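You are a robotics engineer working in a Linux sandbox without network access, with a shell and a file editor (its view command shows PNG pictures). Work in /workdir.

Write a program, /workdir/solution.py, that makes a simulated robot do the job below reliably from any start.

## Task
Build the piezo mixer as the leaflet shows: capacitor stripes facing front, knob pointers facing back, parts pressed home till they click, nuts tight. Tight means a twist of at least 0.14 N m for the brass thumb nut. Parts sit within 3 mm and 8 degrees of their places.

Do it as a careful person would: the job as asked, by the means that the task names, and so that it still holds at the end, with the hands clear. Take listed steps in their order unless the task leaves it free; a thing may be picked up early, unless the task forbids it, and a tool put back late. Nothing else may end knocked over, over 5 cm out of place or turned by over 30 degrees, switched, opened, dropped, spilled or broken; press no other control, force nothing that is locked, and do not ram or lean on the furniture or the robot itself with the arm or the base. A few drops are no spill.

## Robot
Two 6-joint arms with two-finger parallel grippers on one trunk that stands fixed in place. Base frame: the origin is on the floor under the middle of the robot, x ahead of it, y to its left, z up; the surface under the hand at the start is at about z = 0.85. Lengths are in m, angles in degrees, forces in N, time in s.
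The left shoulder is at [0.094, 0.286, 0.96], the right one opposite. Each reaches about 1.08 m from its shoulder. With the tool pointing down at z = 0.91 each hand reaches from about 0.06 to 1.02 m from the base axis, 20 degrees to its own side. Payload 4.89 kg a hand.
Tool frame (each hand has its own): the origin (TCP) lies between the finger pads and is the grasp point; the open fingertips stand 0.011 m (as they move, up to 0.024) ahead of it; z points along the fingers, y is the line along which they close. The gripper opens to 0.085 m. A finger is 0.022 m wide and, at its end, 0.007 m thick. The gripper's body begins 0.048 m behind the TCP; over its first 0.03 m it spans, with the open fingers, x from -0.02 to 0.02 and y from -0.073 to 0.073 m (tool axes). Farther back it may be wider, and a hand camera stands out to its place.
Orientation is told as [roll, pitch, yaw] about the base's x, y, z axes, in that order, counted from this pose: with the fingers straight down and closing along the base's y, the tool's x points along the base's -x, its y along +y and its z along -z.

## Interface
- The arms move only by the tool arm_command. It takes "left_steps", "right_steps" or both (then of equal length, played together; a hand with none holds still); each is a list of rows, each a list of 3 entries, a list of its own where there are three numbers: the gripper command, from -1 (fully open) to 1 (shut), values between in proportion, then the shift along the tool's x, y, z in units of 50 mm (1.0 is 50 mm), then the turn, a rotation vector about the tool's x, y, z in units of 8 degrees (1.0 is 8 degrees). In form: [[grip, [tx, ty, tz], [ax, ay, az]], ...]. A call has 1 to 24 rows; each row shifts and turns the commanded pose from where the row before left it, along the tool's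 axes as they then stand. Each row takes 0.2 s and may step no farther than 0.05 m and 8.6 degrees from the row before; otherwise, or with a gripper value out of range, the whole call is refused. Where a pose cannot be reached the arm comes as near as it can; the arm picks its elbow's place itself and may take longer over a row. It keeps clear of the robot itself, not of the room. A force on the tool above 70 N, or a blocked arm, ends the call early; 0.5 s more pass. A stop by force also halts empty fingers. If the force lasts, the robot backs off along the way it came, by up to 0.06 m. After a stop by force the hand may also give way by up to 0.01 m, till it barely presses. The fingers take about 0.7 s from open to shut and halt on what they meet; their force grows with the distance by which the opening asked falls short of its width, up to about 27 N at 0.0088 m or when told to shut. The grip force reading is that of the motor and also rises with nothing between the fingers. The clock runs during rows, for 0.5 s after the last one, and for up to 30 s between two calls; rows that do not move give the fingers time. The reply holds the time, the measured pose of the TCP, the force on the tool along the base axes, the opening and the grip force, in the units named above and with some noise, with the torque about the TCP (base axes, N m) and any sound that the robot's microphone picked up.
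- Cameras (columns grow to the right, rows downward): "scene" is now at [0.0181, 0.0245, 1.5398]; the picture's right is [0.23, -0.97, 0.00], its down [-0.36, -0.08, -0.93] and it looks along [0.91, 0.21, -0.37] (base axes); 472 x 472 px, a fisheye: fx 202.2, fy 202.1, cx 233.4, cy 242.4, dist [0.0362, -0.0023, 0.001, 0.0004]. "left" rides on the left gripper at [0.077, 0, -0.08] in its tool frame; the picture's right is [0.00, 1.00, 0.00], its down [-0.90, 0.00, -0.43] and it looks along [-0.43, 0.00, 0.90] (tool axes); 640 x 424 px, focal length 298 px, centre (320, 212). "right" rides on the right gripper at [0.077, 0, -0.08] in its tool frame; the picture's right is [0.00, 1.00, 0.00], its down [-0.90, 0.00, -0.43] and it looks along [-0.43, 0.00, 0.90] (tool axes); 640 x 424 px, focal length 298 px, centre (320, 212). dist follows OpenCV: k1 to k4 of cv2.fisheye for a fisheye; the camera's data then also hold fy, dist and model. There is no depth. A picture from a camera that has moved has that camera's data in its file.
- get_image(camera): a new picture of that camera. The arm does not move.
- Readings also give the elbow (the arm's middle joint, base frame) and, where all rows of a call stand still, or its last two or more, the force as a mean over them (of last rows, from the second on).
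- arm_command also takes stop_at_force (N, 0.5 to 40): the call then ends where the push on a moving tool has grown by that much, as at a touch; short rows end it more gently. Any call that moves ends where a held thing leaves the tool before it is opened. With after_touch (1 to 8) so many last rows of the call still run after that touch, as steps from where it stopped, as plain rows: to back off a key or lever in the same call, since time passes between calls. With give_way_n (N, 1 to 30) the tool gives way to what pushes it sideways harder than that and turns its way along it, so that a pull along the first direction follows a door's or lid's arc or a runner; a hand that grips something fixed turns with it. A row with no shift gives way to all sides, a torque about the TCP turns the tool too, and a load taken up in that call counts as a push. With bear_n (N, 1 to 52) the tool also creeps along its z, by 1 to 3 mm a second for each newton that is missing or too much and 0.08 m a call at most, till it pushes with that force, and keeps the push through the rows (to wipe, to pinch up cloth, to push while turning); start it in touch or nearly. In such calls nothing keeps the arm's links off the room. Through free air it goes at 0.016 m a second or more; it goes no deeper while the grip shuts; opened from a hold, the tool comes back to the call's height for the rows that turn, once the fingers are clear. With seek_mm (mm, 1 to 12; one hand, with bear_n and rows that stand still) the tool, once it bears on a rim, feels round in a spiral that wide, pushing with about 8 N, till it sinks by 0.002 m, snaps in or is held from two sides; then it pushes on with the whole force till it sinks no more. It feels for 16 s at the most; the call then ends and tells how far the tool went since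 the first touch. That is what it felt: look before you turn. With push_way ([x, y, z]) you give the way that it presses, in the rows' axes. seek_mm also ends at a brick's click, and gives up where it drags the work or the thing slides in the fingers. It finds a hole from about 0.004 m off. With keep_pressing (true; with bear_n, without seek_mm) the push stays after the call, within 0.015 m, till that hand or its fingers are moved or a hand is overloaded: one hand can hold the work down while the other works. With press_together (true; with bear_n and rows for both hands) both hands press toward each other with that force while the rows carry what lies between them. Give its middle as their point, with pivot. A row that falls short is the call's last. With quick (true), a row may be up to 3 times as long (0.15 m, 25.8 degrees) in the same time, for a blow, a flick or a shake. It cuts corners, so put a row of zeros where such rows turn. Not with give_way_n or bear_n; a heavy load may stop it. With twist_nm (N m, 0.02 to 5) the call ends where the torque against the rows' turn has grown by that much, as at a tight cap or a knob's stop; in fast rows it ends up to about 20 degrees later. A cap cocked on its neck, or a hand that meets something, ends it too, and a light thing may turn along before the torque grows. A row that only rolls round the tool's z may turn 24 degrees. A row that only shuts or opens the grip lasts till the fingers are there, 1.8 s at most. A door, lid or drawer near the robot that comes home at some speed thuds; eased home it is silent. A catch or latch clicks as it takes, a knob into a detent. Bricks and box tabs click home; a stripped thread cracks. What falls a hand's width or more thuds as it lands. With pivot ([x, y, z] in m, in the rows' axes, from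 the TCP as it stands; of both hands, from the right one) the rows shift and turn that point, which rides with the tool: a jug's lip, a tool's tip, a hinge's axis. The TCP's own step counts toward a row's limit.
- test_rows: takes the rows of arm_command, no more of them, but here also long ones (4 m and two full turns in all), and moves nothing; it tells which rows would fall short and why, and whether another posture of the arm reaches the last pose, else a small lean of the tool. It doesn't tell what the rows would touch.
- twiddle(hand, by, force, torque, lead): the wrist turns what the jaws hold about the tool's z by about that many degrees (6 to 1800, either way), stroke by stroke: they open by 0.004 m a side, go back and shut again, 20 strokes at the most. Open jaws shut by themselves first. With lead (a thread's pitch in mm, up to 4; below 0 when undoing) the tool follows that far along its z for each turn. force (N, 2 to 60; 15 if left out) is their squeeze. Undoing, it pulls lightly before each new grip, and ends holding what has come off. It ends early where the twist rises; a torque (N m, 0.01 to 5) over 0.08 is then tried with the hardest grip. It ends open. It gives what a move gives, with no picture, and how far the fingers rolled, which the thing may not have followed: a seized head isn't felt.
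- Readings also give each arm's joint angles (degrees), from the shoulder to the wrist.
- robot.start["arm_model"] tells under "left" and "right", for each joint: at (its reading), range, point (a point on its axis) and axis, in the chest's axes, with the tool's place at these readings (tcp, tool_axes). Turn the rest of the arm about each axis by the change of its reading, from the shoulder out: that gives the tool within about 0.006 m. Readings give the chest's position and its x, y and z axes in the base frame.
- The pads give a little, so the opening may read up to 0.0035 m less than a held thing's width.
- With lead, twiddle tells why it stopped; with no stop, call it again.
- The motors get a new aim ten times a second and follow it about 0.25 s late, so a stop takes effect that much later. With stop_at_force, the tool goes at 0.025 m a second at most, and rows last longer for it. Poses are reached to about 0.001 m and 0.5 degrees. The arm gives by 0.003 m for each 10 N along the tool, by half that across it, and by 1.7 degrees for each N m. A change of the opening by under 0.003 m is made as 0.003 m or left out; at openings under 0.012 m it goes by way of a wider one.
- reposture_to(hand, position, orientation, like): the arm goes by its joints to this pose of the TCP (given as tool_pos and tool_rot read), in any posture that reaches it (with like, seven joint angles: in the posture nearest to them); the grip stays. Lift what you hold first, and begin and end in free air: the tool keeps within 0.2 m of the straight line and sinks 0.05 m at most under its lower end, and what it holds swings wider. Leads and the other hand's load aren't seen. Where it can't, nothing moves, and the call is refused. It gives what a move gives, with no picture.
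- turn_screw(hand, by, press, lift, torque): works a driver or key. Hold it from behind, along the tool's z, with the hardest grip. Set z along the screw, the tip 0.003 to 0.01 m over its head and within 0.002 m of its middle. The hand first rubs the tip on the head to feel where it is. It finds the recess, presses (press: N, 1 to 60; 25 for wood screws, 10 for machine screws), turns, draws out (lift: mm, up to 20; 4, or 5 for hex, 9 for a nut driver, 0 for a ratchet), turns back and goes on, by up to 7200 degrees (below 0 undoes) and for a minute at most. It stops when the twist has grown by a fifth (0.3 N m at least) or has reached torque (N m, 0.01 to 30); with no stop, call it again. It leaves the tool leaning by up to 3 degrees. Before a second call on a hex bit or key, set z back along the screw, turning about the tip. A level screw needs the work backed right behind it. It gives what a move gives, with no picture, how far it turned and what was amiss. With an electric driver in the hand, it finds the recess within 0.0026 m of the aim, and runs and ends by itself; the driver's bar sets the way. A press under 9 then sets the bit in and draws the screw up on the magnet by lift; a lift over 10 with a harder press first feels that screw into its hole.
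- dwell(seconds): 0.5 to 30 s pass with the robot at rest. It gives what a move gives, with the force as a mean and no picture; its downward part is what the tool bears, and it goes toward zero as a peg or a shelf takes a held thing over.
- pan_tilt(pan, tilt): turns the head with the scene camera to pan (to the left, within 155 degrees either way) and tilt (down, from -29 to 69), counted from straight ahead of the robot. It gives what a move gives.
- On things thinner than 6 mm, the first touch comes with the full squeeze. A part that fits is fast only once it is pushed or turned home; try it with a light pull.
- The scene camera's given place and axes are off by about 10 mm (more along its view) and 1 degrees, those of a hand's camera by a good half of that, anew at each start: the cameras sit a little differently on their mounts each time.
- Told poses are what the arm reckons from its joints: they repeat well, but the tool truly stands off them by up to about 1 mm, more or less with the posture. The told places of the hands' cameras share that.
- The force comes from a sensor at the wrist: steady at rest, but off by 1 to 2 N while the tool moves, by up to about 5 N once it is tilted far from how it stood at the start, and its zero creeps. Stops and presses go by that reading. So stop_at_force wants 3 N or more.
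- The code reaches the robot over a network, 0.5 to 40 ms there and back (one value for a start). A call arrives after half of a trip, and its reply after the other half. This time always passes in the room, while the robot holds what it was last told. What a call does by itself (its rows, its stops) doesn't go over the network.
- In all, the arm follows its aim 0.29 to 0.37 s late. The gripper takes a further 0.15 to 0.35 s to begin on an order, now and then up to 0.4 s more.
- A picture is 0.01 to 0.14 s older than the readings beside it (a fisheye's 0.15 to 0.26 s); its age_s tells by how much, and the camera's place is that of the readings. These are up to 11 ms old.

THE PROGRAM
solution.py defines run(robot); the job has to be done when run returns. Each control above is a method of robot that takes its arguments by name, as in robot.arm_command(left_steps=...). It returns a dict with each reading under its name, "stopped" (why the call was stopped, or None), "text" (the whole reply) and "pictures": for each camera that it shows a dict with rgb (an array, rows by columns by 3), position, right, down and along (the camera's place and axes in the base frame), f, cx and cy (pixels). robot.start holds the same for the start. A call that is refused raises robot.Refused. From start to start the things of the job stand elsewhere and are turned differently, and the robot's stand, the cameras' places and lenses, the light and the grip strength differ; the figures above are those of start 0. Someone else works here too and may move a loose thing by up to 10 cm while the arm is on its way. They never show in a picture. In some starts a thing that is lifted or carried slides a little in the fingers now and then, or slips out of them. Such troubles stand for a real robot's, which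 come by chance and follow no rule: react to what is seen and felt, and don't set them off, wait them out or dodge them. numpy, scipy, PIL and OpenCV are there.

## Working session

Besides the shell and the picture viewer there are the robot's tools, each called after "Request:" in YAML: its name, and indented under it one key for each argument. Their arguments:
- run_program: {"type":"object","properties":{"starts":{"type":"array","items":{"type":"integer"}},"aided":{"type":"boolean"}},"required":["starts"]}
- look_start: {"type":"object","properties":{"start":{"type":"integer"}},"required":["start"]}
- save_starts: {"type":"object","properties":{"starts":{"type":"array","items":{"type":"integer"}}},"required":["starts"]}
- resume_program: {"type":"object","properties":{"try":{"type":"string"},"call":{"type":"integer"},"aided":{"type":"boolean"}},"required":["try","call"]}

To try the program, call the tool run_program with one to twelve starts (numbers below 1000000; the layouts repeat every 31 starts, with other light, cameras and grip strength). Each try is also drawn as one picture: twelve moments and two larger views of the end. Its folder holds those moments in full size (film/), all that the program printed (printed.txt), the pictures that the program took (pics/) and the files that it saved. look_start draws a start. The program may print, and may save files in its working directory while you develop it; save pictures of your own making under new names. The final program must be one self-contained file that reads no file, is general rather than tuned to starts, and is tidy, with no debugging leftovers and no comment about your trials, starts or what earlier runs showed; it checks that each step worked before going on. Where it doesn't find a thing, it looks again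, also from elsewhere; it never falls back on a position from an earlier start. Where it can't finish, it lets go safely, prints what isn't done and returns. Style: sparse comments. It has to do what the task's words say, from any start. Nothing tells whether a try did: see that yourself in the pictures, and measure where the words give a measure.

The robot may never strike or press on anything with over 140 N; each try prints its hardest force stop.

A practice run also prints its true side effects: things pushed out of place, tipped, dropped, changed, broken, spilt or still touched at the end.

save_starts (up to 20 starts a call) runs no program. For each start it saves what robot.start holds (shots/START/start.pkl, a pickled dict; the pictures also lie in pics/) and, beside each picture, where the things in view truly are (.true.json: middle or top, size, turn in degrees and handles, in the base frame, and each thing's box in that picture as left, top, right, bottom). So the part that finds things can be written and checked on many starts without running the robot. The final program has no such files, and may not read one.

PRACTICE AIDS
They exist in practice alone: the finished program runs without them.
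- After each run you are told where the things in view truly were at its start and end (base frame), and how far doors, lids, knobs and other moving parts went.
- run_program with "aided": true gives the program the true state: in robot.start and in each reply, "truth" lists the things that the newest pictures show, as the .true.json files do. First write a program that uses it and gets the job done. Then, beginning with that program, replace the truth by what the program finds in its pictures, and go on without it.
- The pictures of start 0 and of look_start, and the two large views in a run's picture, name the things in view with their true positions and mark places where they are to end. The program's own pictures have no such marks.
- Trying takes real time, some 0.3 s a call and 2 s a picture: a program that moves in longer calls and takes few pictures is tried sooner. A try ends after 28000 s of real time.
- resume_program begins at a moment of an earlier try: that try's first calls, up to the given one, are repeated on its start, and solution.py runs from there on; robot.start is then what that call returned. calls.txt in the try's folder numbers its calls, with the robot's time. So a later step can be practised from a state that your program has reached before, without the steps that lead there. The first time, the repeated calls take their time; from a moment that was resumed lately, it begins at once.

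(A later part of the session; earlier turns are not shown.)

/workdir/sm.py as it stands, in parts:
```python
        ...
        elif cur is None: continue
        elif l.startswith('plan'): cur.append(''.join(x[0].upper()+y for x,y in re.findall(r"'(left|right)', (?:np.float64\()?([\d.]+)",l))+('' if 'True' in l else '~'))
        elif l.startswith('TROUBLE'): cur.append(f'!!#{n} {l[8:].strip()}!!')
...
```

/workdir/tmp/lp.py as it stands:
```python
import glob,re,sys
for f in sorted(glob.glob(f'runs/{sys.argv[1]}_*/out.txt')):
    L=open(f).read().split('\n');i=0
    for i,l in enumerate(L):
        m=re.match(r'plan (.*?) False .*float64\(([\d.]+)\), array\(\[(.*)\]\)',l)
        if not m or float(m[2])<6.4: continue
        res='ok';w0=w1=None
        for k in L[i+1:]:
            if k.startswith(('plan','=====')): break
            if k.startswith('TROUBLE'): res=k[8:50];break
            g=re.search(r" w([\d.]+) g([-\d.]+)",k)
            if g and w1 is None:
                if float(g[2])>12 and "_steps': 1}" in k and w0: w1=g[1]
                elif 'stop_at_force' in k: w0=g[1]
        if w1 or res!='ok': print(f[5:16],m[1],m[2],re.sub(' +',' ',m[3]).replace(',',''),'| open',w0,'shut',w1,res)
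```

Request:
run_program:
  starts: [6,9,13,18,15,17,23,11,26,22,28,29]
  aided: true

```text
start 6: the program ran to its end; ended at 521 s after 258 calls; force stops 0; side effects: none; picture: runs/026_start6/film.png
truly, at the start (base frame, m): mixer chassis middle [0.516, 0.15, 0.887], turned -3.0 degrees; mixer panel middle [0.748, 0.175, 0.872], turned -90.0 degrees; block battery middle [0.632, 0.346, 0.859], turned -162.0 degrees; purple capacitor middle [0.462, 0.469, 0.873], turned -90.0 degrees; purple capacitor middle [0.463, 0.373, 0.873], turned -90.0 degrees; orange output module middle [0.607, 0.478, 0.862], turned 63.0 degrees; red channel card middle [0.605, 0.538, 0.856], turned -161.0 degrees; yellow channel card middle [0.743, 0.505, 0.856], turned 94.0 degrees; green channel card middle [0.727, 0.377, 0.856], turned -103.0 degrees; blue channel card middle [0.752, 0.436, 0.856], turned 85.0 degrees; brass thumb nut middle [0.506, -0.031, 0.855], turned -113.0 degrees; brass thumb nut middle [0.551, 0.001, 0.855], turned 115.0 degrees; brass thumb nut middle [0.592, -0.025, 0.855], turned -92.0 degrees; brass thumb nut middle [0.616, 0.017, 0.855], turned -105.0 degrees; red level knob middle [0.688, -0.1, 0.858], turned -63.0 degrees; yellow level knob middle [0.763, -0.036, 0.858], turned 28.0 degrees
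truly, at the end (base frame, m): mixer chassis middle [0.516, 0.15, 0.887], turned -4.0 degrees; mixer panel middle [0.748, 0.175, 0.872], turned -90.0 degrees; block battery middle [0.457, 0.206, 0.877], turned -3.0 degrees; orange output module middle [0.607, 0.478, 0.862], turned 63.0 degrees; red channel card middle [0.436, 0.155, 0.888], turned 177.0 degrees; green channel card middle [0.508, 0.151, 0.888], turned 177.0 degrees; brass thumb nut middle [0.506, -0.031, 0.855], turned -113.0 degrees; brass thumb nut middle [0.551, 0.001, 0.855], turned 115.0 degrees; brass thumb nut middle [0.592, -0.025, 0.855], turned -92.0 degrees; brass thumb nut middle [0.616, 0.017, 0.855], turned -105.0 degrees; green level knob middle [0.6, -0.069, 0.858], turned -121.0 degrees; sponge middle [0.55, -0.43, 0.866]; battery tester middle [0.56, -0.57, 0.861], turned -90.0 degrees; white battery cell middle [0.665, -0.358, 0.859], turned 0.0 degrees; purple battery cell middle [0.665, -0.328, 0.859], turned 0.0 degrees; blue parts tray middle [0.665, -0.34, 0.861], turned -90.0 degrees
real 1037 cpu 99 from 11:09:47

start 9: the program ran to its end; ended at 839 s after 451 calls; force stops 0; side effects: none; picture: runs/026_start9/film.png
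truly, at the start (base frame, m): mixer chassis middle [0.712, 0.166, 0.887], turned -91.0 degrees; mixer panel middle [0.898, 0.175, 0.872], turned -90.0 degrees; block battery middle [0.619, 0.431, 0.859], turned -127.0 degrees; purple capacitor middle [0.709, 0.451, 0.873], turned -87.0 degrees; purple capacitor middle [0.714, 0.355, 0.873], turned -87.0 degrees; orange output module middle [0.625, 0.37, 0.862], turned -82.0 degrees; red channel card middle [0.755, 0.545, 0.856], turned 8.0 degrees; yellow channel card middle [0.742, 0.437, 0.868], turned 3.0 degrees; green channel card middle [0.875, 0.457, 0.856], turned 88.0 degrees; blue channel card middle [0.872, 0.546, 0.856], turned -99.0 degrees; brass thumb nut middle [0.637, -0.004, 0.855], turned 20.0 degrees; brass thumb nut middle [0.571, -0.076, 0.855], turned -102.0 degrees; brass thumb nut middle [0.732, -0.009, 0.855], turned -81.0 degrees; brass thumb nut middle [0.596, 0.068, 0.855], turned -85.0 degrees; red level knob middle [0.693, -0.051, 0.858], turned -32.0 degrees; yellow level knob middle [0.875, -0.065, 0.858], turned -161.0 degrees
truly, at the end (base frame, m): mixer chassis middle [0.712, 0.166, 0.887], turned -91.0 degrees; mixer panel middle [0.898, 0.175, 0.872], turned -90.0 degrees; block battery middle [0.765, 0.227, 0.877], turned -91.0 degrees; green channel card middle [0.712, 0.174, 0.888], turned 89.0 degrees; brass thumb nut middle [0.637, -0.004, 0.855], turned 20.0 degrees; brass thumb nut middle [0.571, -0.076, 0.855], turned -102.0 degrees; brass thumb nut middle [0.596, 0.068, 0.855], turned -85.0 degrees; red level knob middle [0.693, -0.051, 0.858], turned -32.0 degrees; blue level knob middle [0.664, -0.136, 0.858], turned -49.0 degrees; sponge middle [0.7, -0.43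, 0.866]; sprung tester contact middle [0.69, -0.545, 0.868], slid to -0.0 (shut 0.0, open 0.003)
truly, parts that move: sprung tester contact slides from 0 (shut) to 3 (open) mm: -0 at the start, -0 to -0 on the way, -0 at the end
real 1602 cpu 159 from 11:09:08

start 13: the program ran to its end; ended at 805 s after 417 calls; force stops 0; side effects: none; picture: runs/026_start13/film.png
truly, at the start (base frame, m): mixer chassis middle [0.639, 0.181, 0.887], turned 8.0 degrees; mixer panel middle [0.894, 0.208, 0.872], turned -92.0 degrees; block battery middle [0.561, 0.586, 0.859], turned -171.0 degrees; purple capacitor middle [0.74, 0.529, 0.873], turned -77.0 degrees; purple capacitor middle [0.762, 0.435, 0.873], turned -77.0 degrees; orange output module middle [0.947, 0.441, 0.862], turned 42.0 degrees; red channel card middle [0.915, 0.53, 0.856], turned 88.0 degrees; yellow channel card middle [0.92, 0.384, 0.856], turned 85.0 degrees; green channel card middle [0.777, 0.336, 0.856], turned 99.0 degrees; blue channel card middle [0.66, 0.388, 0.856], turned 83.0 degrees; brass thumb nut middle [0.623, 0.056, 0.855], turned -118.0 degrees; brass thumb nut middle [0.573, 0.004, 0.855], turned -68.0 degrees; brass thumb nut middle [0.618, 0.001, 0.855], turned 12.0 degrees; brass thumb nut middle [0.756, -0.032, 0.855], turned -61.0 degrees; red level knob middle [0.693, -0.046, 0.858], turned 59.0 degrees; yellow level knob middle [0.807, -0.007, 0.858], turned -171.0 degrees
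truly, at the end (base frame, m): mixer chassis middle [0.639, 0.182, 0.887], turned 8.0 degrees; mixer panel middle [0.894, 0.208, 0.872], turned -92.0 degrees; block battery middle [0.571, 0.225, 0.877], turned 8.0 degrees; yellow channel card middle [0.596, 0.176, 0.888], turned 8.0 degrees; green channel card middle [0.777, 0.336, 0.856], turned 99.0 degrees; blue channel card middle [0.667, 0.186, 0.888], turned 8.0 degrees; brass thumb nut middle [0.623, 0.056, 0.855], turned -118.0 degrees; brass thumb nut middle [0.573, 0.004, 0.855], turned -68.0 degrees; brass thumb nut middle [0.618, 0.001, 0.855], turned 12.0 degrees; large black knob middle [0.862, -0.039, 0.858], turned -124.0 degrees; sponge middle [0.7, -0.38, 0.866]; battery tester middle [0.71, -0.52, 0.861], turned -90.0 degrees
real 1500 cpu 130 from 11:09:42

start 18: the program ran to its end; ended at 612 s after 330 calls; force stops 0; side effects: none; picture: runs/026_start18/film.png
truly, at the start (base frame, m): mixer chassis middle [0.727, 0.193, 0.887], turned -91.0 degrees; mixer panel middle [0.898, 0.175, 0.872], turned -90.0 degrees; block battery middle [0.509, 0.416, 0.859], turned -146.0 degrees; purple capacitor middle [0.741, 0.478, 0.873], turned -88.0 degrees; purple capacitor middle [0.744, 0.382, 0.873], turned -88.0 degrees; orange output module middle [0.533, 0.219, 0.862], turned 124.0 degrees; red channel card middle [0.582, 0.439, 0.856], turned 3.0 degrees; yellow channel card middle [0.653, 0.523, 0.856], turned 64.0 degrees; green channel card middle [0.574, 0.276, 0.856], turned 179.0 degrees; blue channel card middle [0.906, 0.441, 0.856], turned -88.0 degrees; brass thumb nut middle [0.69, -0.027, 0.855], turned -109.0 degrees; brass thumb nut middle [0.633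, -0.062, 0.855], turned -113.0 degrees; brass thumb nut middle [0.698, 0.021, 0.855], turned 170.0 degrees; brass thumb nut middle [0.725, -0.096, 0.855], turned 47.0 degrees; red level knob middle [0.899, -0.058, 0.858], turned -73.0 degrees; yellow level knob middle [0.876, -0.014, 0.858], turned -175.0 degrees
truly, at the end (base frame, m): mixer chassis middle [0.726, 0.193, 0.887], turned -91.0 degrees; mixer panel middle [0.898, 0.175, 0.872], turned -90.0 degrees; block battery middle [0.779, 0.254, 0.877], turned -90.0 degrees; purple capacitor middle [0.777, 0.142, 0.885], turned -91.0 degrees; purple capacitor middle [0.778, 0.184, 0.885], turned -91.0 degrees; orange output module middle [0.533, 0.219, 0.862], turned 124.0 degrees; red channel card middle [0.582, 0.439, 0.856], turned 3.0 degrees; yellow channel card middle [0.727, 0.237, 0.888], turned -90.0 degrees; green channel card middle [0.574, 0.276, 0.856], turned 179.0 degrees; blue channel card middle [0.726, 0.165, 0.888], turned 90.0 degrees; brass thumb nut middle [0.69, -0.027, 0.855], turned -109.0 degrees; brass thumb nut middle [0.633, -0.062, 0.855], turned -113.0 degrees; brass thumb nut middle [0.698, 0.021, 0.855], turned 170.0 degrees; red level knob middle [0.899, -0.058, 0.858], turned -73.0 degrees; yellow level knob middle [0.876, -0.014, 0.858], turned -175.0 degrees; green level knob middle [0.783, -0.005, 0.858], turned -106.0 degrees
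real 1191 cpu 109 from 11:08:26

start 15: the program ran to its end; ended at 467 s after 263 calls; force stops 0; side effects: none; picture: runs/026_start15/film.png
truly, at the start (base frame, m): mixer chassis middle [0.657, 0.166, 0.887], turned -81.0 degrees; mixer panel middle [0.858, 0.182, 0.872], turned -92.0 degrees; block battery middle [0.885, 0.376, 0.859], turned 122.0 degrees; purple capacitor middle [0.719, 0.468, 0.873], turned -90.0 degrees; purple capacitor middle [0.719, 0.372, 0.873], turned -90.0 degrees; orange output module middle [0.501, 0.249, 0.862], turned -60.0 degrees; red channel card middle [0.633, 0.376, 0.856], turned -132.0 degrees; yellow channel card middle [0.86, 0.514, 0.856], turned -88.0 degrees; green channel card middle [0.617, 0.519, 0.856], turned 164.0 degrees; blue channel card middle [0.584, 0.452, 0.856], turned -117.0 degrees; brass thumb nut middle [0.687, -0.008, 0.855], turned -100.0 degrees; brass thumb nut middle [0.557, -0.015, 0.855], turned -55.0 degrees; brass thumb nut middle [0.733, -0.01, 0.855], turned -92.0 degrees; brass thumb nut middle [0.67, -0.101, 0.855], turned -68.0 degrees; red level knob middle [0.826, -0.1, 0.858], turned -28.0 degrees; yellow level knob middle [0.901, -0.019, 0.858], turned 127.0 degrees
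truly, at the end (base frame, m): mixer chassis middle [0.657, 0.166, 0.887], turned -81.0 degrees; mixer panel middle [0.858, 0.182, 0.872], turned -92.0 degrees; block battery middle [0.885, 0.376, 0.859], turned 122.0 degrees; purple capacitor middle [0.71, 0.166, 0.885], turned -81.0 degrees; purple capacitor middle [0.717, 0.124, 0.886], turned -81.0 degrees; orange output module middle [0.682, 0.087, 0.881], turned 99.0 degrees; red channel card middle [0.633, 0.376, 0.856], turned -132.0 degrees; yellow channel card middle [0.86, 0.514, 0.856], turned -88.0 degrees; green channel card middle [0.617, 0.519, 0.856], turned 164.0 degrees; blue channel card middle [0.584, 0.452, 0.856], turned -117.0 degrees; brass thumb nut middle [0.687, -0.008, 0.855], turned -100.0 degrees; brass thumb nut middle [0.557, -0.015, 0.855], turned -55.0 degrees; blue level knob middle [0.769, -0.116, 0.858], turned 1.0 degrees; sponge middle [0.7, -0.43, 0.866]; sprung tester contact middle [0.69, -0.545, 0.868], slid to -0.0 (shut 0.0, open 0.003)
truly, parts that move: sprung tester contact slides from 0 (shut) to 3 (open) mm: -0 at the start, -0 to -0 on the way, -0 at the end
real 923 cpu 99 from 11:09:44

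start 17: the program ran to its end; ended at 482 s after 282 calls; force stops 0; side effects: none; picture: runs/026_start17/film.png
truly, at the start (base frame, m): mixer chassis middle [0.626, 0.215, 0.887], turned 18.0 degrees; mixer panel middle [0.872, 0.157, 0.872], turned -89.0 degrees; block battery middle [0.788, 0.563, 0.859], turned 1.0 degrees; purple capacitor middle [0.728, 0.46, 0.873], turned -91.0 degrees; purple capacitor middle [0.727, 0.364, 0.873], turned -91.0 degrees; orange output module middle [0.942, 0.515, 0.862], turned -46.0 degrees; red channel card middle [0.898, 0.455, 0.856], turned 97.0 degrees; yellow channel card middle [0.811, 0.516, 0.856], turned -122.0 degrees; green channel card middle [0.873, 0.39, 0.856], turned 9.0 degrees; blue channel card middle [0.582, 0.39, 0.856], turned 96.0 degrees; brass thumb nut middle [0.618, 0.008, 0.855], turned -59.0 degrees; brass thumb nut middle [0.674, 0.037, 0.855], turned -84.0 degrees; brass thumb nut middle [0.702, -0.05, 0.855], turned -122.0 degrees; brass thumb nut middle [0.761, 0.016, 0.855], turned -72.0 degrees; red level knob middle [0.75, -0.065, 0.858], turned 178.0 degrees; yellow level knob middle [0.884, -0.004, 0.858], turned -151.0 degrees
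truly, at the end (base frame, m): mixer chassis middle [0.626, 0.215, 0.887], turned 18.0 degrees; mixer panel middle [0.872, 0.157, 0.872], turned -89.0 degrees; purple capacitor middle [0.657, 0.28, 0.885], turned 18.0 degrees; purple capacitor middle [0.617, 0.267, 0.885], turned 18.0 degrees; orange output module middle [0.7, 0.252, 0.881], turned 18.0 degrees; green channel card middle [0.873, 0.39, 0.856], turned 9.0 degrees; blue channel card middle [0.582, 0.39, 0.856], turned 96.0 degrees; brass thumb nut middle [0.618, 0.008, 0.855], turned -59.0 degrees; brass thumb nut middle [0.674, 0.037, 0.855], turned -84.0 degrees; brass thumb nut middle [0.761, 0.016, 0.855], turned -72.0 degrees; yellow level knob middle [0.884, -0.004, 0.858], turned -151.0 degrees; sponge middle [0.7, -0.43, 0.866]; sprung tester contact middle [0.69, -0.545, 0.868], slid to -0.0 (shut 0.0, open 0.003)
truly, parts that move: sprung tester contact slides from 0 (shut) to 3 (open) mm: -0 at the start, -0 to -0 on the way, -0 at the end
real 931 cpu 83 from 11:09:07

start 23: the program ran to its end; ended at 335 s after 186 calls; force stops 0; side effects: none; picture: runs/026_start23/film.png
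truly, at the start (base frame, m): mixer chassis middle [0.661, 0.198, 0.887], turned 180.0 degrees; mixer panel middle [0.909, 0.264, 0.872], turned 95.0 degrees; block battery middle [0.975, 0.452, 0.859], turned -45.0 degrees; purple capacitor middle [0.765, 0.51, 0.873], turned -90.0 degrees; orange output module middle [1.001, 0.533, 0.862], turned 45.0 degrees; red channel card middle [0.781, 0.36, 0.856], turned 179.0 degrees; yellow channel card middle [0.889, 0.577, 0.856], turned 163.0 degrees; green channel card middle [0.576, 0.428, 0.856], turned 61.0 degrees; blue channel card middle [0.947, 0.616, 0.856], turned 100.0 degrees; brass thumb nut middle [0.666, 0.084, 0.855], turned -164.0 degrees; brass thumb nut middle [0.616, 0.038, 0.855], turned -115.0 degrees; brass thumb nut middle [0.763, 0.088, 0.855], turned -114.0 degrees; brass thumb nut middle [0.686, 0.01, 0.855], turned -106.0 degrees; red level knob middle [0.727, 0.023, 0.858], turned -44.0 degrees; yellow level knob middle [0.969, 0.075, 0.858], turned 118.0 degrees; green level knob middle [0.821, 0.028, 0.858], turned -64.0 degrees
truly, at the end (base frame, m): mixer chassis middle [0.661, 0.198, 0.887], turned 180.0 degrees; mixer panel middle [0.909, 0.264, 0.872], turned 95.0 degrees; orange output module middle [0.579, 0.186, 0.881], turned 180.0 degrees; green channel card middle [0.576, 0.428, 0.856], turned 61.0 degrees; brass thumb nut middle [0.666, 0.084, 0.855], turned -164.0 degrees; brass thumb nut middle [0.616, 0.038, 0.855], turned -115.0 degrees; brass thumb nut middle [0.763, 0.088, 0.855], turned -114.0 degrees; brass thumb nut middle [0.686, 0.01, 0.855], turned -106.0 degrees; red level knob middle [0.727, 0.023, 0.858], turned -44.0 degrees; green level knob middle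 [0.821, 0.028, 0.858], turned -64.0 degrees; blue level knob middle [0.856, -0.032, 0.858], turned 11.0 degrees
real 717 cpu 83 from 11:09:05

start 11: the program ran to its end; ended at 483 s after 243 calls; force stops 0; side effects: none; picture: runs/026_start11/film.png
truly, at the start (base frame, m): mixer chassis middle [0.43, 0.169, 0.887], turned -17.0 degrees; mixer panel middle [0.737, 0.146, 0.872], turned -91.0 degrees; block battery middle [0.754, 0.359, 0.859], turned -154.0 degrees; purple capacitor middle [0.567, 0.489, 0.873], turned -82.0 degrees; purple capacitor middle [0.581, 0.394, 0.873], turned -82.0 degrees; orange output module middle [0.613, 0.437, 0.868], turned -175.0 degrees; red channel card middle [0.5, 0.42, 0.856], turned 96.0 degrees; yellow channel card middle [0.788, 0.432, 0.856], turned 150.0 degrees; green channel card middle [0.659, 0.301, 0.856], turned -102.0 degrees; blue channel card middle [0.743, 0.518, 0.856], turned -72.0 degrees; brass thumb nut middle [0.43, 0.003, 0.855], turned -72.0 degrees; brass thumb nut middle [0.511, 0.003, 0.855], turned -80.0 degrees; brass thumb nut middle [0.532, -0.044, 0.855], turned -116.0 degrees; brass thumb nut middle [0.546, -0.093, 0.855], turned -112.0 degrees; red level knob middle [0.614, -0.019, 0.858], turned -54.0 degrees; yellow level knob middle [0.618, 0.024, 0.858], turned -163.0 degrees
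truly, at the end (base frame, m): mixer chassis middle [0.429, 0.169, 0.887], turned -17.0 degrees; mixer panel middle [0.737, 0.146, 0.872], turned -91.0 degrees; purple capacitor middle [0.492, 0.205, 0.886], turned -17.0 degrees; orange output module middle [0.613, 0.437, 0.868], turned -175.0 degrees; red channel card middle [0.5, 0.42, 0.856], turned 96.0 degrees; green channel card middle [0.659, 0.301, 0.856], turned -102.0 degrees; brass thumb nut middle [0.43, 0.003, 0.855], turned -72.0 degrees; brass thumb nut middle [0.511, 0.003, 0.855], turned -80.0 degrees; brass thumb nut middle [0.532, -0.044, 0.855], turned -116.0 degrees; brass thumb nut middle [0.546, -0.093, 0.855], turned -112.0 degrees; red level knob middle [0.614, -0.019, 0.858], turned -54.0 degrees; yellow level knob middle [0.618, 0.024, 0.858], turned -163.0 degrees; green level knob middle [0.611, -0.075, 0.858], turned -83.0 degrees; sponge middle [0.55, -0.43, 0.866]; battery tester middle [0.56, -0.57, 0.861], turned -90.0 degrees; white battery cell middle [0.665, -0.358, 0.859], turned 0.0 degrees
real 903 cpu 101 from 11:09:06

start 26: the program ran to its end; ended at 599 s after 275 calls; force stops 0; side effects: none; picture: runs/026_start26/film.png
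truly, at the start (base frame, m): mixer chassis middle [0.617, 0.232, 0.887], turned -76.0 degrees; mixer panel middle [0.888, 0.215, 0.872], turned -85.0 degrees; block battery middle [0.922, 0.394, 0.859], turned -178.0 degrees; purple capacitor middle [0.747, 0.516, 0.873], turned -88.0 degrees; purple capacitor middle [0.75, 0.42, 0.873], turned -88.0 degrees; orange output module middle [0.593, 0.436, 0.862], turned 101.0 degrees; red channel card middle [0.632, 0.508, 0.856], turned 134.0 degrees; yellow channel card middle [0.704, 0.61, 0.856], turned -45.0 degrees; green channel card middle [0.765, 0.345, 0.856], turned 166.0 degrees; blue channel card middle [0.888, 0.585, 0.856], turned 15.0 degrees; brass thumb nut middle [0.773, 0.167, 0.855], turned -115.0 degrees; brass thumb nut middle [0.688, 0.014, 0.855], turned -99.0 degrees; brass thumb nut middle [0.753, 0.114, 0.855], turned -60.0 degrees; brass thumb nut middle [0.693, -0.042, 0.855], turned -6.0 degrees; red level knob middle [0.955, 0.047, 0.858], turned -74.0 degrees; yellow level knob middle [0.765, 0.069, 0.858], turned -154.0 degrees
truly, at the end (base frame, m): mixer chassis middle [0.618, 0.232, 0.887], turned -75.0 degrees; mixer panel middle [0.888, 0.215, 0.872], turned -85.0 degrees; purple capacitor middle [0.67, 0.238, 0.885], turned -75.0 degrees; purple capacitor middle [0.68, 0.197, 0.886], turned -75.0 degrees; orange output module middle [0.593, 0.436, 0.862], turned 101.0 degrees; green channel card middle [0.765, 0.345, 0.856], turned 166.0 degrees; brass thumb nut middle [0.773, 0.167, 0.855], turned -115.0 degrees; brass thumb nut middle [0.688, 0.014, 0.855], turned -99.0 degrees; brass thumb nut middle [0.753, 0.114, 0.855], turned -60.0 degrees; brass thumb nut middle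 [0.693, -0.042, 0.855], turned -6.0 degrees; red level knob middle [0.955, 0.047, 0.858], turned -74.0 degrees; yellow level knob middle [0.765, 0.069, 0.858], turned -154.0 degrees; green level knob middle [0.768, -0.003, 0.858], turned -106.0 degrees; blue level knob middle [0.638, -0.099, 0.858], turned -19.0 degrees; sponge middle [0.7, -0.38, 0.866]; battery tester middle [0.71, -0.52, 0.861], turned -90.0 degrees
real 1194 cpu 191 from 11:08:28

start 22: the program ran to its end; ended at 754 s after 440 calls; force stops 0; side effects: none; picture: runs/026_start22/film.png
truly, at the start (base frame, m): mixer chassis middle [0.648, 0.181, 0.887], turned -114.0 degrees; mixer panel middle [0.879, 0.166, 0.872], turned -96.0 degrees; block battery middle [0.876, 0.467, 0.859], turned -81.0 degrees; purple capacitor middle [0.727, 0.465, 0.873], turned -88.0 degrees; purple capacitor middle [0.73, 0.369, 0.873], turned -88.0 degrees; orange output module middle [0.952, 0.355, 0.862], turned 18.0 degrees; yellow channel card middle [0.628, 0.465, 0.856], turned -30.0 degrees; green channel card middle [0.667, 0.371, 0.856], turned -91.0 degrees; blue channel card middle [0.58, 0.373, 0.856], turned -170.0 degrees; brass thumb nut middle [0.595, -0.026, 0.855], turned -96.0 degrees; brass thumb nut middle [0.674, -0.056, 0.855], turned -102.0 degrees; brass thumb nut middle [0.759, -0.011, 0.855], turned -64.0 degrees; brass thumb nut middle [0.626, -0.067, 0.855], turned -96.0 degrees; red level knob middle [0.688, -0.127, 0.858], turned -55.0 degrees; yellow level knob middle [0.801, -0.064, 0.858], turned 4.0 degrees; green level knob middle [0.875, -0.019, 0.858], turned -102.0 degrees
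truly, at the end (base frame, m): mixer chassis middle [0.648, 0.181, 0.887], turned -114.0 degrees; mixer panel middle [0.879, 0.166, 0.872], turned -96.0 degrees; orange output module middle [0.952, 0.355, 0.862], turned 18.0 degrees; red channel card middle [0.682, 0.254, 0.888], turned 66.0 degrees; yellow channel card middle [0.666, 0.222, 0.888], turned 65.0 degrees; green channel card middle [0.652, 0.189, 0.888], turned -114.0 degrees; blue channel card middle [0.637, 0.156, 0.888], turned 66.0 degrees; brass thumb nut middle [0.595, -0.026, 0.855], turned -96.0 degrees; brass thumb nut middle [0.674, -0.056, 0.855], turned -102.0 degrees; brass thumb nut middle [0.759, -0.011, 0.855], turned -64.0 degrees; brass thumb nut middle [0.626, -0.067, 0.855], turned -96.0 degrees; red level knob middle [0.688, -0.127, 0.858], turned -55.0 degrees; yellow level knob middle [0.801, -0.064, 0.858], turned 4.0 degrees; sponge middle [0.7, -0.43, 0.866]
real 1357 cpu 124 from 11:08:27

start 28: the program ran to its end; ended at 716 s after 390 calls; force stops 0; side effects: none; picture: runs/026_start28/film.png
truly, at the start (base frame, m): mixer chassis middle [0.761, 0.174, 0.887], turned -88.0 degrees; mixer panel middle [0.948, 0.175, 0.872], turned -90.0 degrees; block battery middle [0.941, 0.524, 0.859], turned 57.0 degrees; purple capacitor middle [0.774, 0.459, 0.873], turned -93.0 degrees; purple capacitor middle [0.769, 0.363, 0.873], turned -93.0 degrees; red channel card middle [0.581, 0.23, 0.856], turned 37.0 degrees; green channel card middle [0.932, 0.376, 0.856], turned -113.0 degrees; blue channel card middle [0.58, 0.43, 0.856], turned 168.0 degrees; brass thumb nut middle [0.674, -0.026, 0.855], turned -104.0 degrees; brass thumb nut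 middle [0.646, -0.091, 0.855], turned -56.0 degrees; brass thumb nut middle [0.734, -0.015, 0.855], turned -61.0 degrees; brass thumb nut middle [0.817, -0.049, 0.855], turned -115.0 degrees; red level knob middle [0.917, -0.065, 0.858], turned -68.0 degrees; yellow level knob middle [0.926, -0.007, 0.858], turned -167.0 degrees; green level knob middle [0.827, 0.002, 0.858], turned -82.0 degrees; blue level knob middle [0.775, -0.135, 0.858], turned -174.0 degrees
truly, at the end (base frame, m): mixer chassis middle [0.761, 0.175, 0.887], turned -88.0 degrees; mixer panel middle [0.946, 0.174, 0.872], turned -89.0 degrees; purple capacitor middle [0.769, 0.363, 0.873], turned -93.0 degrees; red channel card middle [0.757, 0.255, 0.888], turned -87.0 degrees; yellow channel card middle [0.759, 0.219, 0.888], turned -87.0 degrees; green channel card middle [0.761, 0.183, 0.888], turned -88.0 degrees; blue channel card middle [0.762, 0.147, 0.888], turned 92.0 degrees; brass thumb nut middle [0.674, -0.026, 0.855], turned -104.0 degrees; brass thumb nut middle [0.734, -0.015, 0.855], turned -61.0 degrees; brass thumb nut middle [0.817, -0.049, 0.855], turned -115.0 degrees; red level knob middle [0.917, -0.065, 0.858], turned -68.0 degrees; green level knob middle [0.827, 0.002, 0.858], turned -82.0 degrees; blue level knob middle [0.775, -0.135, 0.858], turned -174.0 degrees
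real 1303 cpu 116 from 11:09:46

start 29: the program ran to its end; ended at 442 s after 230 calls; force stops 0; side effects: none; picture: runs/026_start29/film.png
truly, at the start (base frame, m): mixer chassis middle [0.663, 0.164, 0.887], turned 153.0 degrees; mixer panel middle [0.943, 0.184, 0.872], turned -88.0 degrees; block battery middle [0.9, 0.538, 0.859], turned -10.0 degrees; purple capacitor middle [0.774, 0.458, 0.873], turned -89.0 degrees; purple capacitor middle [0.775, 0.362, 0.873], turned -89.0 degrees; orange output module middle [0.61, 0.511, 0.862], turned 147.0 degrees; red channel card middle [0.934, 0.372, 0.856], turned -90.0 degrees; yellow channel card middle [0.746, 0.542, 0.856], turned -138.0 degrees; green channel card middle [0.618, 0.36, 0.856], turned -68.0 degrees; blue channel card middle [0.685, 0.478, 0.856], turned -100.0 degrees; brass thumb nut middle [0.637, -0.012, 0.855], turned -109.0 degrees; brass thumb nut middle [0.677, -0.109, 0.855], turned -20.0 degrees; brass thumb nut middle [0.686, -0.056, 0.855], turned 11.0 degrees; brass thumb nut middle [0.715, -0.012, 0.855], turned 141.0 degrees; red level knob middle [0.905, -0.059, 0.858], turned -115.0 degrees; yellow level knob middle [0.85, -0.067, 0.858], turned -160.0 degrees
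truly, at the end (base frame, m): mixer chassis middle [0.662, 0.164, 0.887], turned 153.0 degrees; mixer panel middle [0.943, 0.184, 0.872], turned -88.0 degrees; block battery middle [0.693, 0.089, 0.877], turned 153.0 degrees; orange output module middle [0.584, 0.191, 0.881], turned 63.0 degrees; red channel card middle [0.733, 0.127, 0.888], turned 153.0 degrees; green channel card middle [0.618, 0.36, 0.856], turned -68.0 degrees; brass thumb nut middle [0.637, -0.012, 0.855], turned -109.0 degrees; brass thumb nut middle [0.677, -0.109, 0.855], turned -20.0 degrees; brass thumb nut middle [0.686, -0.056, 0.855], turned 11.0 degrees; brass thumb nut middle [0.715, -0.012, 0.855], turned 141.0 degrees; red level knob middle [0.905, -0.059, 0.858], turned -115.0 degrees; yellow level knob middle [0.85, -0.067, 0.858], turned -160.0 degrees; green level knob middle [0.834, -0.015, 0.858], turned -107.0 degrees
real 855 cpu 98 from 11:08:25
```

```bash
cd /workdir; cp -r src tmp/src_026; for r in runs/026_*; do echo "$(basename $r) drops $(grep -c SABOT $r/out.txt) | $(grep TROUBLE $r/out.txt | grep -v 'slipped' | cut -c9-45 | sort | uniq -c | tr -s ' ' | tr '\n' ';') slipped $(grep -c 'slipped' $r/out.txt)"; done; python tmp/lp.py 026 | cut -c1-140 | grep -v " ok$"; python tmp/lp.py 026 | grep -c " ok$"; grep -h seated runs/026_*/out.txt | awk '{print}' | grep -vE "tilt [0-2]/[0-2] " | cut -c1-140
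```

```text
026_start11 drops 2 |  1 the hand met something on its way dow; slipped 2
026_start13 drops 4 |  slipped 5
026_start15 drops 4 |  slipped 5
026_start17 drops 4 |  slipped 4
026_start18 drops 3 |  slipped 3
026_start22 drops 4 |  1 the blue card sits askew in the finge; slipped 7
026_start23 drops 3 |  slipped 3
026_start26 drops 4 |  slipped 4
026_start28 drops 4 |  slipped 4
026_start29 drops 3 |  slipped 3
026_start6 drops 2 |  slipped 2
026_start9 drops 4 |  1 the fingers didn't get round the gree; slipped 4
026_start13 blue card 8.4 -22.1 -5.8 16.5 9.9 0.2 -1.2 | open 40.3 shut 11.8 the blue card slipped out of the fingers
026_start22 blue card 9.1 -24.5 4.8 14.  10.  0.  0.  | open 40.0 shut 28.4 the blue card slipped out of the fingers
026_start9/ green card 16.0 22.6 5.2 22.8 -9.7 -0.1 -2.6 | open 30.1 shut None the fingers didn't get round the green car
19
  seated module [ 0.   0.5 -0.2 -0.   0.  -0.1] f0.73 l1.47 E[-0.6 -0.4 -1.7] tilt 0/4 yaw -0.3
```

```bash
cd /workdir; grep -E "=====|TROUBLE|SABOT|^found|^plan" runs/026_start22/out.txt | sed -n '/=====/,$p' | sed -E 's/np.float64//g; s/array//g; s/-0\. /0 /g; s/ +/ /g' | cut -c1-120 | tail -42; n=$(grep -n "met something" runs/026_start11/out.txt | cut -d: -f1); sed -n "$((n-9)),$((n+1))p" runs/026_start11/out.txt | cut -c1-170; grep -B6 "tilt 0/4 yaw -0.3" runs/026_*/out.txt | cut -c1-170
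```

```text
found red card [694.1 282. 873.4] [-10. 0 -0.] True 1.67 E[ 0.1 -1. -0.6] tilt 90/90 yaw 77.6
found red card [694.1 282.2 875. ] [-10. 0 0.4] False 1.66 E[ 0.1 -0.8 1. ] tilt 88/90 yaw 77.5
plan red card False [('left', (4.1), ([-15.7, 0 , 10.9, 10. , 0. , -0.4]))]
found red card [451.5 -39.1 855.8] [-10. 0 0.] True 1.65 E[-0.5 -1.1 -0.2] tilt 90/90 yaw 0.3
plan red card True [('right', (0.5), ([-19. , 0. , 15.7, 10. , 0. , 0. ])), ('left', (6.8), ([ 0. , 0. , 37.2, 0. , 0 , 
TROUBLE the red card slipped out of the fingers
found red card [462.1 93.3 855.8] [-10. 0. 0.] True 1.72 E[ 0.1 -0.7 -0.2] tilt 90/90 yaw 0.5
plan red card True [('right', (0.7), ([-19. , 0. , 15.7, 10. , 0. , 0. ])), ('left', (6.6), ([ 0. , 0. , 37.2, 0. , 0 , 
===== yellow card cpu 75
plan yellow card False [('left', (3.2), ([-21.5, 0. , 9.5, 9.1, 0. , 4.2]))]
found yellow card [450.4 29.6 855.8] [-10. 0. 0.] True 1.81 E[ 0.4 -0.4 -0.2] tilt 90/90 yaw 0.3
plan yellow card True [('right', (0.5), ([-19. , 0. , 15.7, 10. , 0. , 0. ])), ('left', (6.7), ([ 0. , 0. , 37.2, 0. , 0
SABOTAGE 0 3
TROUBLE the yellow card slipped out of the fingers
found yellow card [753.1 149.8 855.8] [-10. 0 0.] True 1.61 E[ 1.1 -1.2 -0.2] tilt 90/90 yaw -18.1
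plan yellow card False [('left', (7.2), ([-20.7, 0. , 25.2, 7.7, 0. , -6.4]))]
plan yellow card False [('left', (0.4), ([-17.9, 0 , 10.4, 10. , 0. , 0. ]))]
found yellow card [450.5 -39.1 855.8] [-10. 0. 0.] True 1.73 E[ 0.5 -1.1 -0.2] tilt 90/90 yaw 0.4
plan yellow card True [('right', (0.6), ([-19. , 0. , 15.7, 10. , 0. , 0. ])), ('left', (6.7), ([ 0. , 0. , 37.2, 0. , 0
===== green card cpu 87
plan green card False [('left', (2.6), ([-17.9, -15. , 10.5, 10. , 0. , 0 ]))]
found green card [450.1 -39.2 855.8] [-10. 0. 0.] True 1.93 E[ 0.1 -0.2 -0.2] tilt 90/90 yaw -0.5
plan green card True [('right', (0.5), ([-19. , 0. , 15.7, 10. , 0. , 0. ])), ('left', (6.6), ([ 0. , 0. , 37.2, 0. , 0 
SABOTAGE 1 1
TROUBLE the green card slipped out of the fingers
found green card [651. 189.2 897.4] [ 0.1 -2.4 9.7] False 1.0 E[-1. 1.2 5.4] tilt 14/12 yaw -0.5
found green card [652.9 187.7 893.4] [0.2 1.9 9.8] False 0.99 E[ 0.9 -0.3 1.4] tilt 11/12 yaw -0.5
plan green card True [('left', (0.3), ([ 0. , 0. , 37.2, 0. , 0 , -10. ]))]
===== blue card cpu 108
plan blue card True [('left', (0.5), ([-19. , 0. , 15.7, 10. , 0. , 0. ])), ('right', (6.7), ([ 0. , 0 , 37.2, 0. , 0. ,
TROUBLE the blue card sits askew in the fingers
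TROUBLE the blue card slipped out of the fingers
found blue card [492.3 60. 855.8] [-10. 0. 0.] True 1.54 E[ 0.3 0. -0.2] tilt 90/90 yaw 18.2
plan blue card True [('left', (0.6), ([-19. , 0. , 15.7, 10. , 0. , 0. ])), ('right', (6.7), ([ 0. , 0 , 37.2, 0. , 0. ,
SABOTAGE 0 1
TROUBLE the blue card slipped out of the fingers
found blue card [627. 140.8 877.4] [-10. 0 -0.] True 1.94 E[ 0. -1.2 1.4] tilt 90/98 yaw -0.1
found blue card [626.8 140.8 877.4] [-10. 0 -0.] True 1.09 E[-0.2 -1.2 1.4] tilt 90/98 yaw -0.1
plan blue card False [('left', (9.1), ([-24.5, 4.8, 14. , 10. , 0. , 0. ]))]
TROUBLE the blue card slipped out of the fingers
found blue card [464.1 54.2 855.8] [-10. 0 0.] True 1.48 E[ 0.1 -0.8 -0.2] tilt 90/90 yaw -0.3
plan blue card True [('right', (0.5), ([-19. , 0. , 15.7, 10. , 0. , 0. ])), ('left', (6.6), ([ 0. , 0. , 37.2, 0. , 0 ,
  track chassis [-1.3  0.4  0.   0.   0.   0.3] f0.68 l1.36 120346 E[-0.2  0.2  0. ] tilt 0/0 yaw 0.3
  seated capacitor [-0.  -0.2  0.5 -0.   0.   0. ] f0.74 l-0.06 E[-0.7 -0.7  0.5] tilt 0/0 yaw 0.4
===== capacitor cpu 50
plan capacitor True [('left', np.float64(2.6), array([ 3.7,  0. , 29.3, -2.6,  0. , -9.7]))]
#36 t93.8 r4.3  {'left_steps': 20} p[0.5695, 0.485, 0.9706] F[0.0, -0.2, -0.1] w31.3 g0.1
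#37 pic left r1.3
  track capacitor [-0.8 -0.6  0.   0.  -0.   0.9] f0.70 l-0.10 1805 E[-0.2 -0.1 -0. ] tilt 0/0 yaw 1.6
  guess capacitor [  0.5  -4.4   1.7 -11.   -1.4  -0.6] 0.68 0.84 E[ 0.  -2.8  1.5] tilt 11/0 yaw 1.0
#38 t98.0 r3.0  {'left_steps': 2, 'stop_at_force': 8} p[0.5716, 0.4674, 0.952] F[-0.5, 0.3, -0.2] w31.3 g0.1 the left forearm leant on something, up to 71 N stopped in ro
TROUBLE the hand met something on its way down
#39 t99.4 r1.1  {'left_steps': 1, 'stop_at_force': 10} p[0.5722, 0.4646, 0.9718] F[-0.3, 0.6, -0.3] w31.3 g0.0
runs/026_start23/out.txt-#161 t303.5 r1.1  {'left_steps': 1, 'stop_at_force': 6} p[0.5789, 0.1886, 0.9122] F[1.0, 0.6, -0.8] w28.0 g22.8
runs/026_start23/out.txt-#162 t304.4 r1.2  {'left_steps': 1, 'stop_at_force': 6} p[0.5786, 0.1887, 0.9117] F[1.5, 0.4, -1.2] w28.0 g22.8
runs/026_start23/out.txt-#163 t305.4 r1.3  {'left_steps': 6, 'stop_at_force': 5} p[0.5787, 0.1897, 0.9111] F[-1.4, 2.0, 0.0] w28.0 g22.9 stopped in row 2 (left hand): the
runs/026_start23/out.txt-  touched [ 0.5  0.8  7.3  0.1 -0.1  0. ] E[-0.3 -0.2 -1.2] tilt 0/3 yaw -0.1
runs/026_start23/out.txt-#164 t311.1 r8.7  {'left_steps': 6, 'bear_n': 18.695999999999998, 'seek_mm': 2} p[0.5785, 0.1898, 0.9039] F[0.3, 0.7, 1.6] w28.0 g22.6 the left t
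runs/026_start23/out.txt-#165 t313.8 r4.4  {'left_steps': 10, 'bear_n': 18.695999999999998} p[0.5786, 0.1897, 0.9038] F[-2.7, 0.9, 17.6] w28.0 g22.7
runs/026_start23/out.txt:  pressed False [ 0.5  0.6  0.  -0.3 -0.3 -0.2] E[-0.4 -0.4 -1.5] tilt 0/4 yaw -0.3
runs/026_start23/out.txt-#166 pic left r0.9
runs/026_start23/out.txt:  held module [-0. -0. -0.  0. -0. -0.] f0.62 l1.34 E[-0.4 -0.4 -1.4] tilt 0/4 yaw -0.3
runs/026_start23/out.txt-    alt [ 1.  -0.2 -1.2 -0.   0.  -0. ] 0.07
runs/026_start23/out.txt-#167 t315.6 r2.1  {'left_steps': 1} p[0.5785, 0.1898, 0.9038] F[0.5, 0.1, 0.4] w35.2 g0.0
runs/026_start23/out.txt-#168 t317.3 r1.5  {'left_steps': 1, 'stop_at_force': 8} p[0.5786, 0.1902, 0.9217] F[0.9, 0.4, -1.3] w35.2 g0.2
runs/026_start23/out.txt-#169 t319.0 r1.5  {'left_steps': 2} p[0.5785, 0.1901, 0.9698] F[0.1, 0.5, -1.4] w85.2 g0.0
runs/026_start23/out.txt-#170 pic left r0.9
runs/026_start23/out.txt-  track chassis [ 0.2 -0.  -0.   0.   0.  -0.1] f0.65 l1.56 102990 E[-0.6 -0.2 -0. ] tilt 0/0 yaw -0.2
runs/026_start23/out.txt:  seated module [ 0.   0.5 -0.2 -0.   0.  -0.1] f0.73 l1.47 E[-0.6 -0.4 -1.7] tilt 0/4 yaw -0.3
```

```bash
cd /workdir; grep -l "leant" runs/*/out.txt; grep -h -o "the [a-z ]* leant on[^:]*" runs/0[12]*/out.txt | cut -c1-80; n=$(grep -n "met something" runs/026_start11/out.txt | cut -d: -f1); sed -n "$((n-1))p" runs/026_start11/out.txt | cut -c90-500; grep -h "^#" runs/02[0-6]*/out.txt | grep -oE "g[-0-9.]+ [a-z].*" | sed -E 's/^g[-0-9.]+ //; s/[0-9.]+/N/g; s/(left|right)/X/g' | cut -c1-110 | sort | uniq -c | sort -rn | head -30
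```

```text
runs/005_start0/out.txt
runs/025_start15/out.txt
runs/026_start11/out.txt
the left forearm leant on something, up to 30 N
the left forearm leant on something, up to 40 N
the left forearm leant on something, up to 71 N stopped in row 2 (left hand)
3, -0.2] w31.3 g0.1 the left forearm leant on something, up to 71 N stopped in row 2 (left hand): the arm was blocked (forearm on something outside); the commanded pose is now the measured one
   1203 stopped in row N (X hand): the force on the tool changed by as much as was asked; the commanded pose now lies 
    274 heard: snap
    136 stopped in row N (X hand): the torque grew by the amount asked; the commanded pose is now the measured one
    136 fingers rolled: N strokes: N stopped: the twist at the wrist rose to the torque asked for
     90 the X tool went since the first touch: [-N, N, -N] heard: snap stopped in row N (X hand): it sank and bears ag
     82 the X tool went since the first touch: [-N, -N, -N] heard: snap stopped in row N (X hand): it sank and bears a
     58 stopped in row N (X hand): the held thing X the tool; the commanded pose is now the measured one
     43 the X tool went since the first touch: [N, N, -N]
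     40 the X tool went since the first touch: [N, -N, -N] heard: snap stopped in row N (X hand): it sank and bears ag
     37 the X tool went since the first touch: [N, N, -N] heard: snap stopped in row N (X hand): it sank and bears aga
     35 the X tool went since the first touch: [-N, N, -N]
     25 the X tool went since the first touch: [N, -N, -N]
     21 the X tool went since the first touch: [-N, -N, -N]
     16 the X tool went since the first touch: [-N, N, -N] stopped in row N (X hand): it sank and bears again, or is h
     10 the X tool went since the first touch: [-N, N, N] stopped in row N (X hand): it sank and bears again, or is he
      8 the X tool went since the first touch: [-N, -N, -N] stopped in row N (X hand): it sank and bears again, or is 
      7 heard: thud stopped in row N (X hand): the held thing X the tool; the commanded pose is now the measured one
      5 the X tool went since the first touch: [N, -N, -N] stopped in row N (X hand): it sank and bears again, or is h
      4 the X tool went since the first touch: [N, N, -N] stopped in row N (X hand): it sank and bears again, or is he
      2 the X tool went since the first touch: [N, N, N] stopped in row N (X hand): it sank and bears again, or is hel
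      2 the X tool went since the first touch: [-N, -N, N] stopped in row N (X hand): it sank and bears again, or is h
      2 the X forearm leant on something, up to N N
      1 the X tool went since the first touch: [N, N, N]
      1 the X tool went since the first touch: [N, -N, N]
      1 the X tool went since the first touch: [N, -N, -N] heard: snap
      1 the X forearm leant on something, up to N N stopped in row N (X hand): the arm was blocked (forearm on somethi
      1 heard: thud, thud
      1 heard: thud
      1 heard: snap stopped in row N (X hand): the force on the tool changed by as much as was asked; the commanded po
```

```bash
cd /workdir; export OMP_NUM_THREADS=1 PYTHONPATH=/workdir:$PYTHONPATH; cat src/10_kin.py | sed -n 1,125p; python pv.py 026_start11 37 37:c
```

```text
import copy
import functools
import itertools
import math

import cv2
import numpy as np
from scipy.optimize import linear_sum_assignment
from scipy.spatial.transform import Rotation

MM = 0.001
TABLE = 0.85
EX, EY, EZ = np.eye(3)
DOWN = np.diag([-1.0, 1.0, -1.0])
SIDE = {"left": 1, "right": -1}
JOINT_LOW = np.array([-165, -90, 10, 15, 20, -171])
JOINT_HIGH = np.array([165, 107, 158, 240, 160, 171])


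class Trouble(Exception):
    """A step didn't go as planned."""


def rot(axis, degrees):
    return cv2.Rodrigues(np.asarray(axis, float) * math.radians(degrees))[0]


def rotvec(R):
    return Rotation.from_matrix(R).as_rotvec(degrees=True)


def unit(v):
    return v / (np.linalg.norm(v, axis=-1, keepdims=True) + 1e-12)


def pose(p=(0, 0, 0), R=None):
    T = np.eye(4)
    T[:3, 3] = p
    if R is not None:
        T[:3, :3] = R
    return T


def inv(T):
    return pose(-T[:3, :3].T @ T[:3, 3], T[:3, :3].T)


def apply(T, points):
    return np.asarray(points) @ T[:3, :3].T + T[:3, 3]


def shifted(T, by):
    T = np.array(T)
    T[..., :3, 3] += by
    return T


def gap_between(A, B):
    """How far apart two poses are, in m and degrees."""
    return np.linalg.norm(A[:3, 3] - B[:3, 3]), np.linalg.norm(rotvec(A[:3, :3].T @ B[:3, :3]))


def line(A, B, step=0.04, turn=7.5):
    """Poses from A (left out) to B."""
    distance, angle = gap_between(A, B)
    count = max(1, math.ceil(distance / step), math.ceil(angle / turn))
    axis = rotvec(A[:3, :3].T @ B[:3, :3])
    return [pose(A[:3, 3] + t * (B[:3, 3] - A[:3, 3]), A[:3, :3] @ rot(axis, t))
            for t in np.arange(1, count + 1) / count]


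def dot(a, b):
    return (a * b).sum(-1)


def shoulder(side):
    return np.array([0.06, 0.42 * SIDE[side], 0.96])


def joints_for(side, T):
    """Joint angles (degrees) of tool poses, and whether each lies in range."""
    s = SIDE[side]
    T = np.asarray(T).reshape(-1, 4, 4)
    x, z = T[:, :3, 0], T[:, :3, 2]
    wrist = T[:, :3, 3] - 0.242 * z - shoulder(side)
    r = np.maximum(np.hypot(wrist[:, 0], wrist[:, 1]), 0.135)
    head = np.arctan2(wrist[:, 1], wrist[:, 0]) + s * np.arcsin(0.134 / r)
    out = np.stack([np.cos(head), np.sin(head), 0 * head], 1)
    across = np.cross(EZ, out)
    link = unit(np.cross(z, across))
    a, b = dot(wrist - 0.1 * link, out), (wrist - 0.1 * link)[:, 2]
    elbow = np.arccos(np.clip((a * a + b * b - 0.425**2 - 0.392**2) / (2 * 0.425 * 0.392), -1, 1))
    lift = np.arctan2(a, b) - np.arctan2(0.392 * np.sin(elbow), 0.425 + 0.392 * np.cos(elbow))
    bend = lift + elbow + np.pi / 2 - np.arctan2(dot(link, out), link[:, 2])
    bend = (bend + 1.35) % (2 * np.pi) - 1.35
    swing = np.pi / 2 + np.arcsin(np.clip(s * dot(z, across), -1, 1))
    spin = s * np.arctan2(dot(np.cross(link, x), z), -dot(link, x))
    q = np.degrees(np.stack([-s * head, lift, elbow, bend, swing, spin], 1))
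    return q, ((q > JOINT_LOW) & (q < JOINT_HIGH)).all(1) & (r > 0.2)


def chain(side, q):
    """Tool poses and the corner points of the arm at joint angles."""
    s = SIDE[side]
    q = np.radians(np.asarray(q, float).reshape(-1, 6))
    head = -s * q[:, 0]
    out = np.stack([np.cos(head), np.sin(head), 0 * head], 1)
    across = np.cross(EZ, out)

    def leaning(angle):
        return out * np.sin(angle)[:, None] + EZ * np.cos(angle)[:, None]

    inward = -s * across
    top = shoulder(side) + 0.138 * inward
    elbow = top + 0.425 * leaning(q[:, 1])
    fore = elbow - 0.131 * inward
    fore_end = fore + 0.392 * leaning(q[:, 1] + q[:, 2])
    knee = fore_end + 0.127 * inward
    link = leaning(q[:, 1] + q[:, 2] + np.pi / 2 - q[:, 3])
    wrist = knee + 0.1 * link
    z = np.cross(across, link) * np.sin(q[:, 4:5]) + inward * np.cos(q[:, 4:5])
    x = -link * np.cos(q[:, 5:]) + s * np.cross(z, link) * np.sin(q[:, 5:])
    T = np.tile(np.eye(4), (len(q), 1, 1))
    T[:, :3] = np.stack([x, np.cross(z, x), z, wrist + 0.242 * z], -1)
    return T, np.stack([top, elbow, fore, fore_end, knee, wrist], 1)
```

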